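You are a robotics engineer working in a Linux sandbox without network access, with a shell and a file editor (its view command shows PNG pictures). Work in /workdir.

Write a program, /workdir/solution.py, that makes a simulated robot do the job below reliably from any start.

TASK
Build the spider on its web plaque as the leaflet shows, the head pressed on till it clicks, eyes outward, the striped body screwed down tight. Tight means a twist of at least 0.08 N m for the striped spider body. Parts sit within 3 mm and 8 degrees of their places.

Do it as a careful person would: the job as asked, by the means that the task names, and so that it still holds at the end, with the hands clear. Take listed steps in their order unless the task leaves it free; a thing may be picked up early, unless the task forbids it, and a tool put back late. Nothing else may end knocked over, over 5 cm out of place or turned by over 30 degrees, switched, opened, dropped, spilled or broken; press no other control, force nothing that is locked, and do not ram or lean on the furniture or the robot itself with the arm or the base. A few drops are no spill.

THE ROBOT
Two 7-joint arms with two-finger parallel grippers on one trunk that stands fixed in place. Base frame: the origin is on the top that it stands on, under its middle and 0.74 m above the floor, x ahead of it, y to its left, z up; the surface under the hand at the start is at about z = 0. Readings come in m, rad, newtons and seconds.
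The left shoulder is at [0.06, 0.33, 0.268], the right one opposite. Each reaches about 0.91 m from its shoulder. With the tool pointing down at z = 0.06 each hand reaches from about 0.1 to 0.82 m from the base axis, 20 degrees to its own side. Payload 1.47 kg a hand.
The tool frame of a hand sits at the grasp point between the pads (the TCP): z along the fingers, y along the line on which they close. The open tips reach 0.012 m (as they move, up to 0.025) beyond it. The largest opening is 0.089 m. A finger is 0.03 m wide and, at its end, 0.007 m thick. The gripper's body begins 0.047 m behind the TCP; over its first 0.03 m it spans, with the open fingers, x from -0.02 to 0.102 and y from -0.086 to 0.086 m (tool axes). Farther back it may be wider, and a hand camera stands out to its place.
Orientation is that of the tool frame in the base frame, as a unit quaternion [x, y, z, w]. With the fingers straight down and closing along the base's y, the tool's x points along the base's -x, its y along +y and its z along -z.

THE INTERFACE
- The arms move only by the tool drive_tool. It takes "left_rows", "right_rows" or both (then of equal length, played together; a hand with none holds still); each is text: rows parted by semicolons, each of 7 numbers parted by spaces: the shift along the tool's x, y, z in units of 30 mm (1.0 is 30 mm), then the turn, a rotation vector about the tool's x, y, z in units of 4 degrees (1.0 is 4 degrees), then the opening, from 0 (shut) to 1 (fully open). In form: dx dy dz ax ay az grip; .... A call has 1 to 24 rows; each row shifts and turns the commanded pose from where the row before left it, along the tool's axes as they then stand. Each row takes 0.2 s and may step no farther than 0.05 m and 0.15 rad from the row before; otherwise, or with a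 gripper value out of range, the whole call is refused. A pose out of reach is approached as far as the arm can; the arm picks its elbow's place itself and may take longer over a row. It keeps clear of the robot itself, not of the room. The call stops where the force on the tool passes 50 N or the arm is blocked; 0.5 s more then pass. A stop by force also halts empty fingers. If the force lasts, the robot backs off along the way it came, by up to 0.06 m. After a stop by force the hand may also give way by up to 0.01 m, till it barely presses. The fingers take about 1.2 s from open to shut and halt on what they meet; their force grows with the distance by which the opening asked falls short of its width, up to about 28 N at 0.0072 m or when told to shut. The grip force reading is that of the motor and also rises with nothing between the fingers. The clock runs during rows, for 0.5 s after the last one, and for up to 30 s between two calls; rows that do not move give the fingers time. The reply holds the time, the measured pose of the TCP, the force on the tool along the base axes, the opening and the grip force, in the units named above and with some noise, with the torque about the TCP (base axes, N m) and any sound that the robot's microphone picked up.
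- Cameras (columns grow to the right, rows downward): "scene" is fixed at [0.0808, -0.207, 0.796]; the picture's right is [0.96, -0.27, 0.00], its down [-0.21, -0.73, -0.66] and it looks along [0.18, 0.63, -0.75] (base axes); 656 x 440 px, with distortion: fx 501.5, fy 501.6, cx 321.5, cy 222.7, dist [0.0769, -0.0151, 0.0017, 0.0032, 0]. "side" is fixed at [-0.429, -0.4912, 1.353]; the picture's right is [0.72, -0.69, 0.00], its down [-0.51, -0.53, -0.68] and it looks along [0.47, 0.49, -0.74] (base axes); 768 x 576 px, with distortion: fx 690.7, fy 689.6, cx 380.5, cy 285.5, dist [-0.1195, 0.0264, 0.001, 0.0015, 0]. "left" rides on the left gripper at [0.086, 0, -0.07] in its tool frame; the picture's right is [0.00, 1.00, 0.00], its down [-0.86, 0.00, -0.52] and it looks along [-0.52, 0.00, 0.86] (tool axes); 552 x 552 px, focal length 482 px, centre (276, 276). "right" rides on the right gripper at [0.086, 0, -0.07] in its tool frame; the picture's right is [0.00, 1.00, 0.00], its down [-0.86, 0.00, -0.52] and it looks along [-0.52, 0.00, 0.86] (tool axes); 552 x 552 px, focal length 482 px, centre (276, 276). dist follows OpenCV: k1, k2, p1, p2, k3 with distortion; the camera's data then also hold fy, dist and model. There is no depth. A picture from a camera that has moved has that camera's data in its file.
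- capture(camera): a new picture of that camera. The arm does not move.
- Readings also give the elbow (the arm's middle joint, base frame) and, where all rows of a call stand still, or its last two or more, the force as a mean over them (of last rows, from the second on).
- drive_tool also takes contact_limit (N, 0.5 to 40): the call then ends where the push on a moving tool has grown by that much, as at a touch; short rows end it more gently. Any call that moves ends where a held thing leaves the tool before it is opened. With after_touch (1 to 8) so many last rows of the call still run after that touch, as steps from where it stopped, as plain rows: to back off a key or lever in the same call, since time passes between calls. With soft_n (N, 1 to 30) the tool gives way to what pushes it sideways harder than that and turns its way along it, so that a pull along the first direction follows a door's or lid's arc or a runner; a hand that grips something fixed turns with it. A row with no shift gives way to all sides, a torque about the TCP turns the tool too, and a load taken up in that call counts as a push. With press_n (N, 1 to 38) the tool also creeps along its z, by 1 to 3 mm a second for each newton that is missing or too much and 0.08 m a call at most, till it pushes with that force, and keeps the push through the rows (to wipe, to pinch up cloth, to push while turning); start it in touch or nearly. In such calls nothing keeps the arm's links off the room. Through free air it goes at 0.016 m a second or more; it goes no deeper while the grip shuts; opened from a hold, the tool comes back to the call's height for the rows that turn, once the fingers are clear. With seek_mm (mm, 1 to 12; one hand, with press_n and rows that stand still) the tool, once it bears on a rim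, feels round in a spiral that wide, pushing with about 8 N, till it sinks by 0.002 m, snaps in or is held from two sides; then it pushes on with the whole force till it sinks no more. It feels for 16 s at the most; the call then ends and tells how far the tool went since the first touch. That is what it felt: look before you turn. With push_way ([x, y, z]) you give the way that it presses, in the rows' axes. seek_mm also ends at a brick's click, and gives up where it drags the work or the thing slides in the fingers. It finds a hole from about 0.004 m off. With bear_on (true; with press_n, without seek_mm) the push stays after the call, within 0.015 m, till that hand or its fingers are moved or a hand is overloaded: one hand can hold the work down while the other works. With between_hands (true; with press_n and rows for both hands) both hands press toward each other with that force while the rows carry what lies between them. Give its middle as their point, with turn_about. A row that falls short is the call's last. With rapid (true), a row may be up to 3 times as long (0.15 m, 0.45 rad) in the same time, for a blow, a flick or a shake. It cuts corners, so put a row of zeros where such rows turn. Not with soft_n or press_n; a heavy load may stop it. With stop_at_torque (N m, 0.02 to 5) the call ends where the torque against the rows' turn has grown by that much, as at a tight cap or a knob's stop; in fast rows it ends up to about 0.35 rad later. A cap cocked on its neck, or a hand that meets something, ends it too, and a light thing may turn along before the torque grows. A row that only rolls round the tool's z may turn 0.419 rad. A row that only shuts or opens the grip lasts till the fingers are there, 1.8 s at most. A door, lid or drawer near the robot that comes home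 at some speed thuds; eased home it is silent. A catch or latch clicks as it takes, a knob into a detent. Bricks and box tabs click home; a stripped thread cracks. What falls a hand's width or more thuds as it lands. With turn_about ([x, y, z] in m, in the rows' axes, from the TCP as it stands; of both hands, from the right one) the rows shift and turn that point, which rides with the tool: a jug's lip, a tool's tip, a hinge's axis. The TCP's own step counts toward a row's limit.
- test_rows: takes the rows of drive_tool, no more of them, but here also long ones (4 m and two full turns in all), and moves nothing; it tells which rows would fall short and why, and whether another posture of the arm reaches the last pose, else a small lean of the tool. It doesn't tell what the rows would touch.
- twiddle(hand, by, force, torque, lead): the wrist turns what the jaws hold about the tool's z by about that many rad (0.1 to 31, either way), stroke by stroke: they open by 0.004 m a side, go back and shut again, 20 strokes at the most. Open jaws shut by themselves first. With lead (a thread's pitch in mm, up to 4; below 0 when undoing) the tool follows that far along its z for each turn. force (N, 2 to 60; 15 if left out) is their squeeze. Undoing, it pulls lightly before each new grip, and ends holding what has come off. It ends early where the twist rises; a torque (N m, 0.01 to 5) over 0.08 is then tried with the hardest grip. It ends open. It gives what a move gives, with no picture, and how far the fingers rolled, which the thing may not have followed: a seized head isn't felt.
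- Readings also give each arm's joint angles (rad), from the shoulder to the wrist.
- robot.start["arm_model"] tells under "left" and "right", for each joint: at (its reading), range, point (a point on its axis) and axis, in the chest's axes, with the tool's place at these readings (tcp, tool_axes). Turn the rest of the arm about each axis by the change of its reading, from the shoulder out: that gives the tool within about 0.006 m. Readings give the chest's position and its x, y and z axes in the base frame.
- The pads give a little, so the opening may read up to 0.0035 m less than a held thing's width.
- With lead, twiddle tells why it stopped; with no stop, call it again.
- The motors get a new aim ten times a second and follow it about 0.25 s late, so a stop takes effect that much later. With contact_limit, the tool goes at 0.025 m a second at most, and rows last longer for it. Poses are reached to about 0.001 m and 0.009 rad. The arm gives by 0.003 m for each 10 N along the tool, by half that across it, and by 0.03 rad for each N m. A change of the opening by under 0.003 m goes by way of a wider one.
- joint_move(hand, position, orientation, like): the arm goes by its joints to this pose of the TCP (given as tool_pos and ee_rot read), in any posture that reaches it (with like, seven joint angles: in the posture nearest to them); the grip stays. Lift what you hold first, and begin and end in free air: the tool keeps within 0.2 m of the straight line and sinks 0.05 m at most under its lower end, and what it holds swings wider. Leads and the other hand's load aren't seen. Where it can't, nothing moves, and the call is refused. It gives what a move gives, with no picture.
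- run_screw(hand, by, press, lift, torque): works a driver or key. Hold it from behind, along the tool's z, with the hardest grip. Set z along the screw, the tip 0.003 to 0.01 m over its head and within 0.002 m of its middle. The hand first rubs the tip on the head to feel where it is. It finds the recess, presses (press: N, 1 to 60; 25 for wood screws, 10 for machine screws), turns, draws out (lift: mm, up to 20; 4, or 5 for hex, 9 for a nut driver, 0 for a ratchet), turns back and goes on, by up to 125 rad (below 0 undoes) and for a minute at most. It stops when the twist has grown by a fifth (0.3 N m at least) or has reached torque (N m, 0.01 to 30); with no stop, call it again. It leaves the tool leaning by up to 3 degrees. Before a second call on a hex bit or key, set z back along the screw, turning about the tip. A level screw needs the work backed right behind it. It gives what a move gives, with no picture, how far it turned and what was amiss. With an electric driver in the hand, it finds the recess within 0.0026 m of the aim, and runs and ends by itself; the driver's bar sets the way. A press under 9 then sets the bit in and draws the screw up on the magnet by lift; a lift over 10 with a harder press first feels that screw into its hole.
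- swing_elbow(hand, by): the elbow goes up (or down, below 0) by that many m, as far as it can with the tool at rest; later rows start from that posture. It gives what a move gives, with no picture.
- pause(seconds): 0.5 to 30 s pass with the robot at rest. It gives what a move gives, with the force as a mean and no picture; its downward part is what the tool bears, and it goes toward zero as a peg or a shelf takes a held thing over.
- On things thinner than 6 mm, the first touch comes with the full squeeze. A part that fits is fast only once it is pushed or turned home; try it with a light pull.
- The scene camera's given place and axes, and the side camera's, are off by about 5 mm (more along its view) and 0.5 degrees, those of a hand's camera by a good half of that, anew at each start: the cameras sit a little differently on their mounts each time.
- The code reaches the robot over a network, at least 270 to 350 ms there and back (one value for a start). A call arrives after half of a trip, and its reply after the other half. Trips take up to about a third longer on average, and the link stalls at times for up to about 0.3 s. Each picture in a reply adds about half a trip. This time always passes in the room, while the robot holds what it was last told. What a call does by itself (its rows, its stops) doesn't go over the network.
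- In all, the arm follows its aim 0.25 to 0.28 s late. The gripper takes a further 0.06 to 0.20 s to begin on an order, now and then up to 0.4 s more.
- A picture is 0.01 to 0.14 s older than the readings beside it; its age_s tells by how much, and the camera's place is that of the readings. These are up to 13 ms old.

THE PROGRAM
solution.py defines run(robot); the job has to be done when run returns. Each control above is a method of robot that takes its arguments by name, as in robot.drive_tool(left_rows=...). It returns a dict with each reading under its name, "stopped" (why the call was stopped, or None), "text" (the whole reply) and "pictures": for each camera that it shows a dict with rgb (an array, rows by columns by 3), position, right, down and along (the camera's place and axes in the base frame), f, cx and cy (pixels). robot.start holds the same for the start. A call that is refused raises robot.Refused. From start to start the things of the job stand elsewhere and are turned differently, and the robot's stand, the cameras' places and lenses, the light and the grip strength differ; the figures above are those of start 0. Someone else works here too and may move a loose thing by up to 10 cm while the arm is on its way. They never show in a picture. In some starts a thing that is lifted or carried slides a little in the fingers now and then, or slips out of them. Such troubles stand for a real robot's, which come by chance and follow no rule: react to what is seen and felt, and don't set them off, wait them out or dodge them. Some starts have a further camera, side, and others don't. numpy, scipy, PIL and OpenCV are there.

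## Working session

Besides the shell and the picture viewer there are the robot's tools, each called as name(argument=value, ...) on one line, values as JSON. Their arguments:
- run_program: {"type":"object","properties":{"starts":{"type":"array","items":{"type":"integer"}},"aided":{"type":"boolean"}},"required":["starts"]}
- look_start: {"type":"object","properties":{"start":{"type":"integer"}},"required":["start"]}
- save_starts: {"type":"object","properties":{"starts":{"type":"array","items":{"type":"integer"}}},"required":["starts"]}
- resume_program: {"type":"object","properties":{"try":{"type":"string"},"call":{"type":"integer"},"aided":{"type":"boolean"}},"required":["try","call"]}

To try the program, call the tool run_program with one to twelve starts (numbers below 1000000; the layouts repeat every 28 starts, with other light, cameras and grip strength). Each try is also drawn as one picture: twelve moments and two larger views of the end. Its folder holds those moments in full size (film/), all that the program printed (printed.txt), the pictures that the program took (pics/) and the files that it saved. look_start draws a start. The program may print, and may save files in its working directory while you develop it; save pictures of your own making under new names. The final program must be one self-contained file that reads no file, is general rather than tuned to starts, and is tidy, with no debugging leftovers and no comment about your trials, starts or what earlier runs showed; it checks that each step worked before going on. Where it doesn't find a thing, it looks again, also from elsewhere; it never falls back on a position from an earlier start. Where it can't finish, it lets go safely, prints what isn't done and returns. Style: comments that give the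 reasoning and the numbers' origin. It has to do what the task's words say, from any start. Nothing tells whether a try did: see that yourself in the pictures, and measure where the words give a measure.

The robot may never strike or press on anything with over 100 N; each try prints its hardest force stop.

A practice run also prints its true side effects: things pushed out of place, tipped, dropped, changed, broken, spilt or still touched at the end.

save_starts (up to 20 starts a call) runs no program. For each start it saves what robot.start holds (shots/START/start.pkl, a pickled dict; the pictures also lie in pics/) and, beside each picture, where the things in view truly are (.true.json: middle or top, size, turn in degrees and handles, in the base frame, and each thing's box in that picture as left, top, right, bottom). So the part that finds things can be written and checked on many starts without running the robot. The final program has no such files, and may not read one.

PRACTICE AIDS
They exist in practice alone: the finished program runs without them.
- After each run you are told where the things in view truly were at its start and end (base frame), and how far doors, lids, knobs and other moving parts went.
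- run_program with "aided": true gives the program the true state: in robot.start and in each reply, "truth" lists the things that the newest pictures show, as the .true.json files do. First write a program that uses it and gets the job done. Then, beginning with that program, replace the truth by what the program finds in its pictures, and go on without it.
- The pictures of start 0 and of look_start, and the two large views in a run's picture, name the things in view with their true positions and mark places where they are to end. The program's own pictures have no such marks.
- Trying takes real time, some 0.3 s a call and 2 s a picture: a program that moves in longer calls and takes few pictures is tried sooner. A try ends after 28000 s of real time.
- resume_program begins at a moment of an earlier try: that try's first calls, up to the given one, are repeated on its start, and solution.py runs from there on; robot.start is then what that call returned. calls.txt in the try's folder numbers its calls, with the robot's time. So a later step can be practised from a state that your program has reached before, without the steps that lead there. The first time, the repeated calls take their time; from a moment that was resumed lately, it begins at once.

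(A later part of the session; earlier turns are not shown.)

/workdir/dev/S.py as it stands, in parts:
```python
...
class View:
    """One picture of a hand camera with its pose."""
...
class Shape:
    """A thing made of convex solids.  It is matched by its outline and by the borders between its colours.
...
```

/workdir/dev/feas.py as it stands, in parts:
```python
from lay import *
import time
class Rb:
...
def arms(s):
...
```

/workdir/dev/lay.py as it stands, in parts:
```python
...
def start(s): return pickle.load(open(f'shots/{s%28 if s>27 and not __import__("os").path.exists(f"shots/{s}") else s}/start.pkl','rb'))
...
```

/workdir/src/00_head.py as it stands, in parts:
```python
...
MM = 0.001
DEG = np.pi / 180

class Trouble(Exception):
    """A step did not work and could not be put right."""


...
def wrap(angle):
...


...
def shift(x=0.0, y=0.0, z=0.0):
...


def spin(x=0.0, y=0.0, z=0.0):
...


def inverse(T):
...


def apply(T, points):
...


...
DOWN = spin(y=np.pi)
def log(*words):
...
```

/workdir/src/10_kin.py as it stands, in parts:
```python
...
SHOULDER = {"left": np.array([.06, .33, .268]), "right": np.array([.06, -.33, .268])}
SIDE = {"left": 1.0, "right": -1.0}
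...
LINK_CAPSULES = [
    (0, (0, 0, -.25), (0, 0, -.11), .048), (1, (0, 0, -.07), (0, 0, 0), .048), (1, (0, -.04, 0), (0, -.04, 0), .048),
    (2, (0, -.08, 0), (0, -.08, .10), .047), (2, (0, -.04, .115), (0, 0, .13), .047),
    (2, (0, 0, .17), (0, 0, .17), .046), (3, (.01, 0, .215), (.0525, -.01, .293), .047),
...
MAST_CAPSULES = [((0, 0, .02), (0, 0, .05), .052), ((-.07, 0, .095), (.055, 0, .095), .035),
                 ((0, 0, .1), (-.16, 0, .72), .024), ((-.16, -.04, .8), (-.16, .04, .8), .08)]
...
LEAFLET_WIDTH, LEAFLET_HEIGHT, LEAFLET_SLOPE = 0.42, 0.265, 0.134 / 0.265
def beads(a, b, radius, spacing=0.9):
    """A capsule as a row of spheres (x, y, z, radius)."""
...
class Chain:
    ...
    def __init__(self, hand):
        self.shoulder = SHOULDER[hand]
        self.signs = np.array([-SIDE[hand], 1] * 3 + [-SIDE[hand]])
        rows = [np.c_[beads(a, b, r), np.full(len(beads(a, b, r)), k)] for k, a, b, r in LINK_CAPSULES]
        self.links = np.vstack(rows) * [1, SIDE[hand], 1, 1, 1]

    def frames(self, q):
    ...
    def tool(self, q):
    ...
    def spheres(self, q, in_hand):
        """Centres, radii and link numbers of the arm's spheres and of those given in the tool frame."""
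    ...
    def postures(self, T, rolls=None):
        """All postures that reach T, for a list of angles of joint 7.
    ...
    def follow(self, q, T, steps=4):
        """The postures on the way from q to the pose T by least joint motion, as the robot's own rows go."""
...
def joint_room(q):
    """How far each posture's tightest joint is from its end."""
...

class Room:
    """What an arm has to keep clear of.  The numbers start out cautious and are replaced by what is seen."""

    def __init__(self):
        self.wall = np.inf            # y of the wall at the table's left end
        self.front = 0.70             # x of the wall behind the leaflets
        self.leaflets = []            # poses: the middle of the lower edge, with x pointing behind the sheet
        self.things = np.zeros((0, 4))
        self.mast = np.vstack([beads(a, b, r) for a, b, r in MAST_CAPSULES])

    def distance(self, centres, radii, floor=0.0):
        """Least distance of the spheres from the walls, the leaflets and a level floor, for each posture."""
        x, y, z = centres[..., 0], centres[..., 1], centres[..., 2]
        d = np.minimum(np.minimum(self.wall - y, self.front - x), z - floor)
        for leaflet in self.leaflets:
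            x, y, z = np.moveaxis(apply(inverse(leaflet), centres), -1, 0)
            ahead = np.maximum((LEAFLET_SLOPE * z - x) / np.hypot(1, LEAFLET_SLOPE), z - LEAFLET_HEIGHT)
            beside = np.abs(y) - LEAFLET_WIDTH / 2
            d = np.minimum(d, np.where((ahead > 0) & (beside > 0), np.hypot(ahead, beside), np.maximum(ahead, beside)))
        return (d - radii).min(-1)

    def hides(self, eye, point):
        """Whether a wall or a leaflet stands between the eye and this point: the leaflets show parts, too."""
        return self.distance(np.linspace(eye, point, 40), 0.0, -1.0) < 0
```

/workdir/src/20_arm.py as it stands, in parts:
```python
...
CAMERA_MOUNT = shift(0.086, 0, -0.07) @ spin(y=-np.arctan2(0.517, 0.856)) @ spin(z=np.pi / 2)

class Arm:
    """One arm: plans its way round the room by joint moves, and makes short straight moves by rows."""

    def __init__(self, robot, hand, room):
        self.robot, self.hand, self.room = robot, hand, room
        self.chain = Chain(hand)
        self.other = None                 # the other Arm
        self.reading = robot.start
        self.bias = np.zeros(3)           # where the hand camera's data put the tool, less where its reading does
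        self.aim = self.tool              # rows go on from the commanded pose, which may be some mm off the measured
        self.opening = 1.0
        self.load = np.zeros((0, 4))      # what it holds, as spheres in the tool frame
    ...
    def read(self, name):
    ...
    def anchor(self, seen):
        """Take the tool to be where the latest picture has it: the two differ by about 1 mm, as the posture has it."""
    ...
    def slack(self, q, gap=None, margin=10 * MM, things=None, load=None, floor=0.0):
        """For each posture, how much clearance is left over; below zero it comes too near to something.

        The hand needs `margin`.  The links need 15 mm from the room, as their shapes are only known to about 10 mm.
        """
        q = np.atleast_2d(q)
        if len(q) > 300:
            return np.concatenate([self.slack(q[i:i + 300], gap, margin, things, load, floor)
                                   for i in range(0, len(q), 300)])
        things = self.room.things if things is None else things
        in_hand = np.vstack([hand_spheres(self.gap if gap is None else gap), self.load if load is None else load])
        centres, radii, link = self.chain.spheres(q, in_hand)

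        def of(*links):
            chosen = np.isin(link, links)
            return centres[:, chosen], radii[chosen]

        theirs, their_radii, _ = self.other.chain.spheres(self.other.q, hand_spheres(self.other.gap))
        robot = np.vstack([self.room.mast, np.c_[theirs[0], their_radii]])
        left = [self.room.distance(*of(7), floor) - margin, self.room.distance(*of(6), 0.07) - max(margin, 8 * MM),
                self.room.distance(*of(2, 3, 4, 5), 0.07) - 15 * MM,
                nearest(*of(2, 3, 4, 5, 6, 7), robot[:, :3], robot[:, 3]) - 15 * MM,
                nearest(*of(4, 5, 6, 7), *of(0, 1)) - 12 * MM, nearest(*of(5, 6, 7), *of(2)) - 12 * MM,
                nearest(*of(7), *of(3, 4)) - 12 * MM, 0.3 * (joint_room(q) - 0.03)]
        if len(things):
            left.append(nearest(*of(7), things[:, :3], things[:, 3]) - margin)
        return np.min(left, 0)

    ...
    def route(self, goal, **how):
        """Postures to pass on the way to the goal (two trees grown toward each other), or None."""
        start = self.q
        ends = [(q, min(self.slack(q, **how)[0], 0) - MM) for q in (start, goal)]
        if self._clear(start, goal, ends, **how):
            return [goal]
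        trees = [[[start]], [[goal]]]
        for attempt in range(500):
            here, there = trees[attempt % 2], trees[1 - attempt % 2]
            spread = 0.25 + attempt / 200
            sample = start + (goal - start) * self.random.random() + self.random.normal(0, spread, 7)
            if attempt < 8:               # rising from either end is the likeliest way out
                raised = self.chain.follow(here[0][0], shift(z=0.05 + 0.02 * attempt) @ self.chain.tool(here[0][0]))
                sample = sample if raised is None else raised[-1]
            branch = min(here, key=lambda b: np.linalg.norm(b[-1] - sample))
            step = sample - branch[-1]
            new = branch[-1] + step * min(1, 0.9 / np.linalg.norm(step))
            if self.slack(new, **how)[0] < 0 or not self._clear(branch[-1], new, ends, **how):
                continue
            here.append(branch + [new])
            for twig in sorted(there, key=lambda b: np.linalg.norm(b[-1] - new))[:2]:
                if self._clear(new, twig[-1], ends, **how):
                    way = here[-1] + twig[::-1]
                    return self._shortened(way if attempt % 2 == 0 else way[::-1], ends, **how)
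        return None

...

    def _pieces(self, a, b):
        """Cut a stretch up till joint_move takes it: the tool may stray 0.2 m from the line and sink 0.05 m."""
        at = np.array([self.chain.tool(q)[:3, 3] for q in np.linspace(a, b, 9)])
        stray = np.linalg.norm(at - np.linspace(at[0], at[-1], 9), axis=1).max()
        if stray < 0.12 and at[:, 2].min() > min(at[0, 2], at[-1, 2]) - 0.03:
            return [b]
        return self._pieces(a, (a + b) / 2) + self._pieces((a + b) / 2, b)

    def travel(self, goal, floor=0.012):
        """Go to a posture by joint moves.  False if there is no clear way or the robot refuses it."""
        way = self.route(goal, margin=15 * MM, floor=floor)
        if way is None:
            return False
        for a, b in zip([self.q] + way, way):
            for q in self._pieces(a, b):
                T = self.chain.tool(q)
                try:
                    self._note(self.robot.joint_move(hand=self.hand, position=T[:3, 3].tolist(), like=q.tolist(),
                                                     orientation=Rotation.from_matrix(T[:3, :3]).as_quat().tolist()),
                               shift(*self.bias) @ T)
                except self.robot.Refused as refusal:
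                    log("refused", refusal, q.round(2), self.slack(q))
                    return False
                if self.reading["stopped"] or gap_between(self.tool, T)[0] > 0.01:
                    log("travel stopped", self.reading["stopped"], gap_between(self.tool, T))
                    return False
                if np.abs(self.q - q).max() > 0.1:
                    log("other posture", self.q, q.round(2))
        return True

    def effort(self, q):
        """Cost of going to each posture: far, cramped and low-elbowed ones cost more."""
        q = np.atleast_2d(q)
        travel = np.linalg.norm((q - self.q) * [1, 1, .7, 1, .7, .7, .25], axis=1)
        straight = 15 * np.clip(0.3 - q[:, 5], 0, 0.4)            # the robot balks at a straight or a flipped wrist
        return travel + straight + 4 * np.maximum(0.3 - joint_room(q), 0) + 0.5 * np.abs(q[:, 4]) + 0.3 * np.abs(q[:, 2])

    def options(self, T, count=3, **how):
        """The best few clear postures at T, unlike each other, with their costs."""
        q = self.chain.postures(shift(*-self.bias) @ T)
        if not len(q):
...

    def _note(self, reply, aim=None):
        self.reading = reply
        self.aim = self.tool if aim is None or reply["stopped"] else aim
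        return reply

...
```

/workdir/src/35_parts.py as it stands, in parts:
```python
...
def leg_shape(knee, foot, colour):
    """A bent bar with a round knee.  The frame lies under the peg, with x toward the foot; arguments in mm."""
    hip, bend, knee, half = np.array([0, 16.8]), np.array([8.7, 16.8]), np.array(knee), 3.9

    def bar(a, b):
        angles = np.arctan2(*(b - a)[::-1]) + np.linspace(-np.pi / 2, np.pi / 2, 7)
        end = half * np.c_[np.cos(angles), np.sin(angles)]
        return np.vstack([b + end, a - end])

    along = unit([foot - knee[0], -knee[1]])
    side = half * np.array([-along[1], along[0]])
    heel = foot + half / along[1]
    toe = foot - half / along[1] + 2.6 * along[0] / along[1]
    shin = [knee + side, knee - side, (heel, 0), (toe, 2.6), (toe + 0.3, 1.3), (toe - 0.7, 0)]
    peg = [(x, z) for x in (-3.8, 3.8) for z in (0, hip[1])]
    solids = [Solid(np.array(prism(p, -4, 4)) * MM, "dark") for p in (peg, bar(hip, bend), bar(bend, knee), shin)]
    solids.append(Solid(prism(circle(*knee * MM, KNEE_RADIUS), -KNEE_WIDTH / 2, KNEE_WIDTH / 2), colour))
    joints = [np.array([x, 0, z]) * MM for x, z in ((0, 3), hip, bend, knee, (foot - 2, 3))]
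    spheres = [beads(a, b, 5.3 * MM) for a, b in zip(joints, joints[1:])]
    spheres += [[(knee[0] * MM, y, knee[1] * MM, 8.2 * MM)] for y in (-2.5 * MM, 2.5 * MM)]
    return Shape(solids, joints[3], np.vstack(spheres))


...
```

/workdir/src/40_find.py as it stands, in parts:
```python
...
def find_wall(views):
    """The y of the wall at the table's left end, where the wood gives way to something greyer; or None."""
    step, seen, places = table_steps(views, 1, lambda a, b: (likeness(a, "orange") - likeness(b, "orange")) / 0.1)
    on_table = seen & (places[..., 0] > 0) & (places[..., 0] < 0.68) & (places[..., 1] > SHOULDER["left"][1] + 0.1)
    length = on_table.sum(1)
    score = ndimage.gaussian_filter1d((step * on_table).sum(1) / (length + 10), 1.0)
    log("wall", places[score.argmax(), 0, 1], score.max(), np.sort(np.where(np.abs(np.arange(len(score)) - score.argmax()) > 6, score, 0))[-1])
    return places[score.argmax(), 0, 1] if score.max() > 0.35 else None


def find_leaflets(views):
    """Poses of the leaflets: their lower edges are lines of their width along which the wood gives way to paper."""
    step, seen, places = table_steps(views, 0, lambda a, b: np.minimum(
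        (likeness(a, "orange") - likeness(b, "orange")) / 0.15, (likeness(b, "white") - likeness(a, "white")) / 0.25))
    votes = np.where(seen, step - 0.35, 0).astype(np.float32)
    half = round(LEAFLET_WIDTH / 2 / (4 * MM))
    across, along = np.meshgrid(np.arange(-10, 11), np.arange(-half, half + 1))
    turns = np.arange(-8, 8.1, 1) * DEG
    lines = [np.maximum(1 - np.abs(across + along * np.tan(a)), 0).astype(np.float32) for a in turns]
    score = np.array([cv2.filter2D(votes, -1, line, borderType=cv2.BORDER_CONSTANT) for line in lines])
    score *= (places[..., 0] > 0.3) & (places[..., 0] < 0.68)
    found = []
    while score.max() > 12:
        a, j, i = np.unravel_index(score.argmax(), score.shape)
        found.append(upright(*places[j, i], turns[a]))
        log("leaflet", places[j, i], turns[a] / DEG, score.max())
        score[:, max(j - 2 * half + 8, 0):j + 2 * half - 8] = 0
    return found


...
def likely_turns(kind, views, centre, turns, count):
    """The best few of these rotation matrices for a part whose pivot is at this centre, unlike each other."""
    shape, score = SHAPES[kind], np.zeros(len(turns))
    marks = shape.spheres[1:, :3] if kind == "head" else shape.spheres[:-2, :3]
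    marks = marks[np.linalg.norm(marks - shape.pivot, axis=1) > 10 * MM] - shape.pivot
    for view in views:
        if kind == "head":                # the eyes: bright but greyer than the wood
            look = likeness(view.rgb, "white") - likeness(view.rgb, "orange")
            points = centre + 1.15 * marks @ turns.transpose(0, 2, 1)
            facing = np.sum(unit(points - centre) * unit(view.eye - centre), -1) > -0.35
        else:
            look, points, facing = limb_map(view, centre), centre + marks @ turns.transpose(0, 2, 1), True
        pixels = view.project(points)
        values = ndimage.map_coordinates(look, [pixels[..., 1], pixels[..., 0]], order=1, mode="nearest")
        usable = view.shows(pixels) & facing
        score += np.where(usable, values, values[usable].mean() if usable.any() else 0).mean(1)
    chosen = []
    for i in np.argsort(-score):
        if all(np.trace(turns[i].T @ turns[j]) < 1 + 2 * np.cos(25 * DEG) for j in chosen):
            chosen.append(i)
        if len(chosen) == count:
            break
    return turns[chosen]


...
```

View /workdir/pics/v1.png

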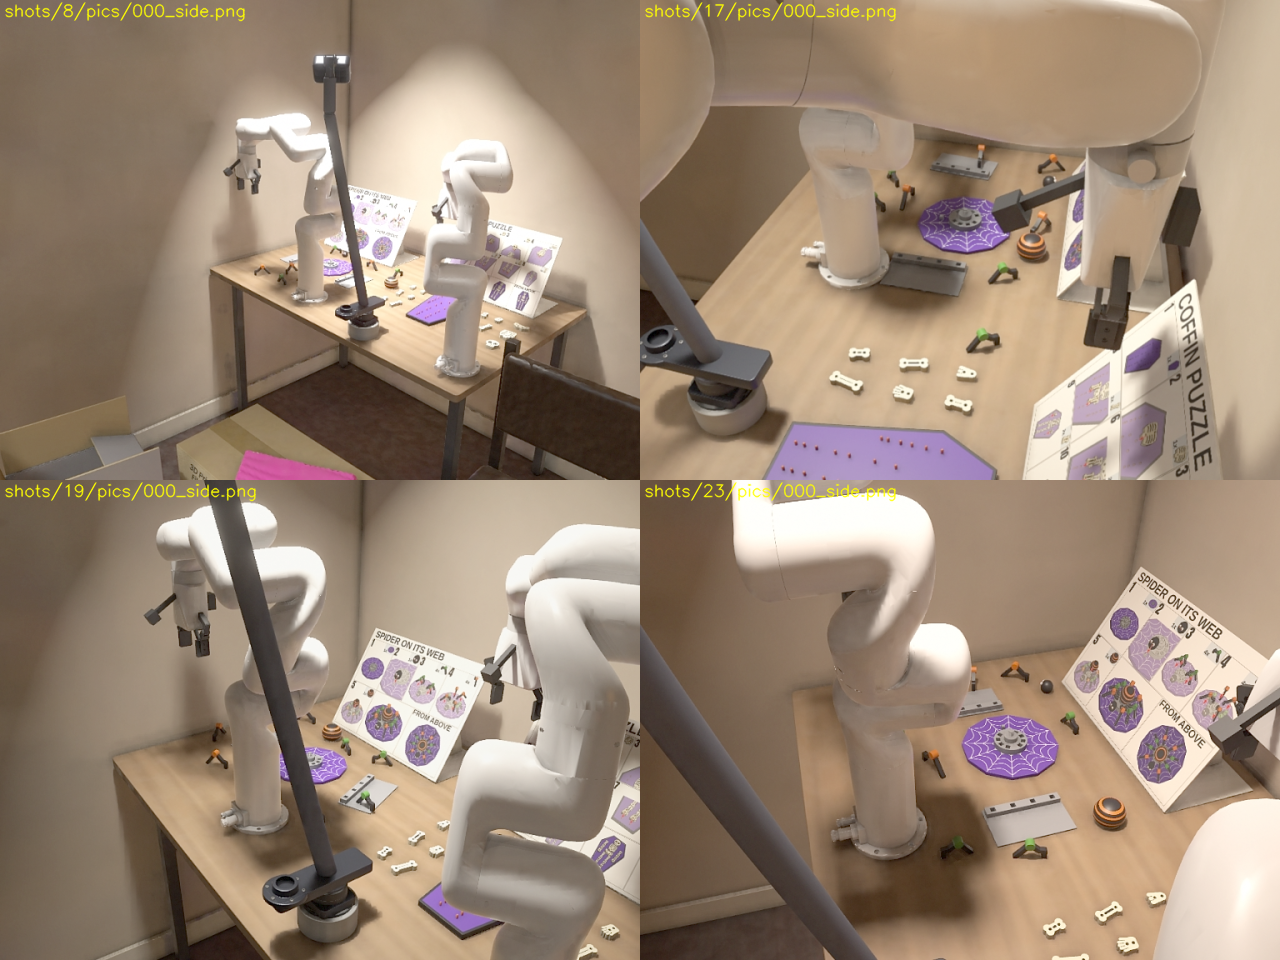

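```bash
cd /workdir && python3 - <<'E'
p='src/00_head.py';s=open(p).read()
s=s.replace('''class Trouble(Exception):
    """A step did not work and could not be put right."""
''','''class Setback(Exception):
    """A step did not work; it may work when tried afresh."""


class Trouble(Exception):
    """The job cannot go on."""
''')
open(p,'w').write(s)

p='src/10_kin.py';s=open(p).read()
s=s.replace('''        self.links = np.vstack(rows) * [1, SIDE[hand], 1, 1, 1]
''','''        foot = [(.05 * np.cos(a), .05 * np.sin(a), -.268, .013, 0) for a in np.arange(16) * np.pi / 8]
        self.links = np.vstack([foot] + rows) * [1, SIDE[hand], 1, 1, 1]
''')
s=s.replace('''    (0, (0, 0, -.25), (0, 0, -.11), .048), (1, (0, 0, -.07), (0, 0, 0), .048), (1, (0, -.04, 0), (0, -.04, 0), .048),
''','''    (0, (0, 0, -.25), (0, 0, -.11), .048), (0, (-.05, 0, -.235), (-.08, 0, -.235), .025),
    (1, (0, 0, -.07), (0, 0, 0), .048), (1, (0, -.04, 0), (0, -.04, 0), .048),
''')
i=s.index('class Room:')
s=s[:i]+'''class Room:
    """What an arm has to keep clear of, as far as it has been seen."""

    def __init__(self):
        self.wall = np.inf            # y of the wall at the table's left end
        self.front = np.inf           # x of the wall behind the leaflets
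        self.leaflets = []            # poses: the middle of the lower edge, with x pointing behind the sheet
        self.things = np.zeros((0, 4))
        self.mast = np.vstack([beads(a, b, r) for a, b, r in MAST_CAPSULES])

    def free(self, points):
        """How far each point is from the walls and the leaflets."""
        d = np.minimum(self.wall - points[..., 1], self.front - points[..., 0])
        for leaflet in self.leaflets:
            x, y, z = np.moveaxis(apply(inverse(leaflet), points), -1, 0)
            ahead = np.maximum((LEAFLET_SLOPE * z - x) / np.hypot(1, LEAFLET_SLOPE), z - LEAFLET_HEIGHT)
            beside = np.abs(y) - LEAFLET_WIDTH / 2
            d = np.minimum(d, np.where((ahead > 0) & (beside > 0), np.hypot(ahead, beside), np.maximum(ahead, beside)))
        return d

    def distance(self, centres, radii, floor=0.0):
        """For each posture, the spheres' least distance from a level floor and from the rest, which is known to 5 mm."""
        return (np.minimum(self.free(centres) - 5 * MM, centres[..., 2] - floor) - radii).min(-1)

    def hides(self, eye, points):
        """Whether a wall, a leaflet or the robot's foot stands between the eye and each point."""
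        way = np.linspace(np.broadcast_to(eye, np.shape(points)), points, 30)
        hidden = self.free(way) < 0
        for x, y, top in [(0, 0, 0.12)] + list(SHOULDER.values()):
            hidden |= (np.hypot(way[..., 0] - x, way[..., 1] - y) < 0.055) & (way[..., 2] < top + 0.05)
        return hidden.any(0)
'''
open(p,'w').write(s)

p='src/20_arm.py';s=open(p).read()
a=s.index('    def _pieces(');b=s.index('    def _note(')
s=s[:a]+'''    def _pieces(self, a, b):
        """Cut a stretch up till joint_move takes it: the tool may stray 0.2 m from the line and sink 0.05 m."""
        way = np.linspace(a, b, 13)
        at = np.array([self.chain.tool(q)[:3, 3] for q in way])
        stray = np.linalg.norm(at - np.linspace(at[0], at[-1], 13), axis=1).max()
        if stray < 0.13 and at[:, 2].min() > min(at[0, 2], at[-1, 2]) - 0.035:
            return [b]
        cut = min(way[2:-2], key=lambda q: np.linalg.norm(2 * q - a - b) + 100 * max(BENT - abs(q[5]), 0))
        return self._pieces(a, cut) + self._pieces(cut, b)

    def travel(self, goal, floor=TRAVEL_FLOOR):
        """Go to a posture by joint moves.  False if there is no clear way or the robot does not take it."""
        way = self.route(goal, margin=12 * MM, floor=floor)
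        if way is None:
            log("no route", self.q, goal.round(2))
            return False
        for a, b in zip([self.q] + way, way):
            for q in self._pieces(a, b):
                T = self.chain.tool(q)
                try:
                    self._note(self.robot.joint_move(hand=self.hand, position=T[:3, 3].tolist(), like=q.tolist(),
                                                     orientation=Rotation.from_matrix(T[:3, :3]).as_quat().tolist()),
                               shift(*self.bias) @ T)
                except self.robot.Refused as refusal:
                    log("refused", refusal, self.q, q.round(2), self.slack(q))
                    return False
                if self.reading["stopped"] or np.abs(self.q - q).max() > 0.15:
                    log("travel stopped", self.reading["stopped"], self.q, q.round(2))
                    return False
        return True

    def options(self, poses, count=4, **how):
        """The easiest few clear postures, unlike each other, for any of these poses; each pose has a cost of its own.

        Gives (posture, pose) pairs.
        """
        sets = [self.chain.postures(shift(*-self.bias) @ T) for _, T in poses]
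        q, which = np.vstack(sets + [np.zeros((0, 7))]), np.repeat(np.arange(len(sets)), [len(s) for s in sets])
        cost = np.linalg.norm((q - self.q) * [1, 1, .7, 1, .7, .7, .25], axis=1) + strain(q)
        cost += np.array([extra for extra, _ in poses])[which]
        order = [i for i in np.argsort(cost) if abs(q[i, 5]) > BENT]
        out = []
        for first in range(0, len(order), 120):
            batch = np.array(order[first:first + 120])
            slack = self.slack(q[batch], **how)
            for i in batch[slack >= 0][np.argsort((cost[batch] + 80 * np.maximum(0.012 - slack, 0))[slack >= 0])]:
                if all(np.abs(q[i] - other).max() > 0.4 for other, _ in out):
                    out.append((q[i], poses[which[i]][1]))
                if len(out) == count:
                    return out
        return out

    def go(self, poses, floor=TRAVEL_FLOOR):
        """Go to whichever of these (cost, pose) pairs is easiest.  Returns the pose, or None."""
        return next((T for q, T in self.options(poses, margin=12 * MM, floor=floor) if self.travel(q, floor)), None)

    def ways_in(self, T, starts, **how):
        """Postures at the first of `starts` from which the rows to T, and from T to the other ones, are clear."""
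        for q, _ in self.options([(0, T)], **how):
            ways = [self.chain.follow(q, shift(*-self.bias) @ start) for start in starts]
            if all(way is not None and self.slack(way, **how).min() >= 0 for way in ways) and abs(ways[0][-1, 5]) > BENT:
                yield ways[0][-1]

'''+s[b:]
s=s.replace('''

class Arm:
''','''# The robot refuses joint moves that end with the wrist (joint 6) nearly straight.
BENT = 0.22
# Nothing on the table stands higher than this, but for the spider's body once it is on.
TRAVEL_FLOOR = 0.05


def strain(q):
    """How much each posture is to be shunned: joints near their ends, twisted links, a wrist that is bent backward."""
    q = np.atleast_2d(q)
    return (4 * np.maximum(0.35 - joint_room(q), 0) + 0.5 * np.abs(q[:, 4]) + 0.3 * np.abs(q[:, 2])
            + 4 * np.maximum(0.5 - np.abs(q[:, 5]), 0) + 2.0 * (q[:, 5] < 0))


class Arm:
''')
s=s.replace('''            if self.slack(new, **how)[0] < 0 or not''','''            if abs(new[5]) < BENT or self.slack(new, **how)[0] < 0 or not''')
s=s.replace("0.3 * (joint_room(q) - 0.03)]","0.3 * (joint_room(q) - 0.06)]")
open(p,'w').write(s)

p='src/35_parts.py';s=open(p).read()
s=s.replace('''    spheres += [[(knee[0] * MM, y, knee[1] * MM, 8.2 * MM)] for y in (-2.5 * MM, 2.5 * MM)]
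    return Shape(solids, joints[3], np.vstack(spheres))''','''    return Shape(solids, joints[3], np.vstack(spheres + [np.r_[joints[3], 8.5 * MM]]))''')
open(p,'w').write(s)
p='src/40_find.py';s=open(p).read()
s=s.replace("shape.spheres[:-2, :3]","shape.spheres[:, :3]")
s=s.replace('''    log("wall", places[score.argmax(), 0, 1], score.max(), np.sort(np.where(np.abs(np.arange(len(score)) - score.argmax()) > 6, score, 0))[-1])
''','').replace('''        log("leaflet", places[j, i], turns[a] / DEG, score.max())
''','')
open(p,'w').write(s)
E
cat > dev/e_survey.py <<'E'

import pickle
np.set_printoptions(precision=3,suppress=True,linewidth=170)
def camera_at(target, distance, azimuth, tilt):
    return shift(*target) @ spin(z=azimuth) @ spin(y=-tilt) @ DOWN @ spin(z=np.pi / 2) @ shift(z=-distance) @ inverse(CAMERA_MOUNT)
def run(robot):
    room=Room();L,R=Arm(robot,'left',room),Arm(robot,'right',room);L.other,R.other=R,L
    vs=[View(robot.start['pictures'][h],.089) for h in ('left','right')]
    room.wall=find_wall(vs[:1]);room.leaflets=find_leaflets(vs);room.front=min(l[0,3] for l in room.leaflets)+.17
    print('room',room.wall,[l[:2,3] for l in room.leaflets])
    print('park',R.go([(0,shift(.3,-.33,.36)@DOWN)]) is not None)
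    data=[]
    def look_at(t,d,tilts,az=None,tag=''):
        poses=[(abs(tl-tilts[0])/15+(0 if az is None else abs(wrap(a-az))*2),camera_at(t,d,a,tl*DEG)) for a in np.arange(0,360,30)*DEG+(az or 0) for tl in tilts]
        poses=[(c,T) for c,T in poses if not room.hides((T@CAMERA_MOUNT)[:3,3],np.array(t))]
        if L.go(poses) is None: print('no look',t);return
        r=robot.capture(camera='left');p=r['pictures']['left'];v=View(p,L.gap);L.anchor(v.tool)
        data.append((tag,{k:x for k,x in L.reading.items() if k!='pictures'},p,np.eye(4),dict(truth=r.get('truth'))));print(tag,np.round(t,2),L.q,L.reading['time']);return r
    yc=room.wall-.34;seen={}
    for t in [(.36,yc,0),(.36,yc+.2,0),(.15,yc+.2,0),(.18,yc-.2,0),(.38,yc-.22,0)]:
        r=look_at(t,.42,(15,0,31,-15),tag='survey')
        for th in (r or {}).get('truth',{}).get('things',[]) if isinstance((r or {}).get('truth'),dict) else (r or {}).get('truth',[]):
            seen[th['name']]=th
    if 'web plaque' in seen:
        c=np.r_[seen['web plaque']['centre'][:2],.01]
        for az,tl in ((0,31),(-120,15),(120,31)): look_at(c,.22,(tl,15,0),az*DEG,'cal')
    for n in ('spider head','striped spider body'):
        if n in seen:
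            for az in (0,2.): look_at(seen[n]['centre'],.2,(31,15,0,-15),az+seen[n]['yaw']*DEG,n)
    pickle.dump(data,open('data.pkl','wb'))
E
python3 dev/build.py dev/e_survey.py && python3 -c "import solution" && python3 - <<'E'
import sys;sys.path[:0]=['/workdir/dev','/workdir']
from feas import *
L,R,room=arms(0);room.wall=.64
t=time.time();print(L.options([(0,shift(.3,.3,.2)@spin(z=a)@DOWN) for a in np.arange(0,6,.2)])[0],time.time()-t)
E
```

```text
(array([-0.206, -0.863,  0.29 ,  2.781,  0.235,  1.212,  2.56 ]), array([[-0.886,  0.465,  0.   ,  0.3  ],
       [ 0.465,  0.886, -0.   ,  0.3  ],
       [-0.   ,  0.   , -1.   ,  0.2  ],
       [ 0.   ,  0.   ,  0.   ,  1.   ]])) 0.16649436950683594
```

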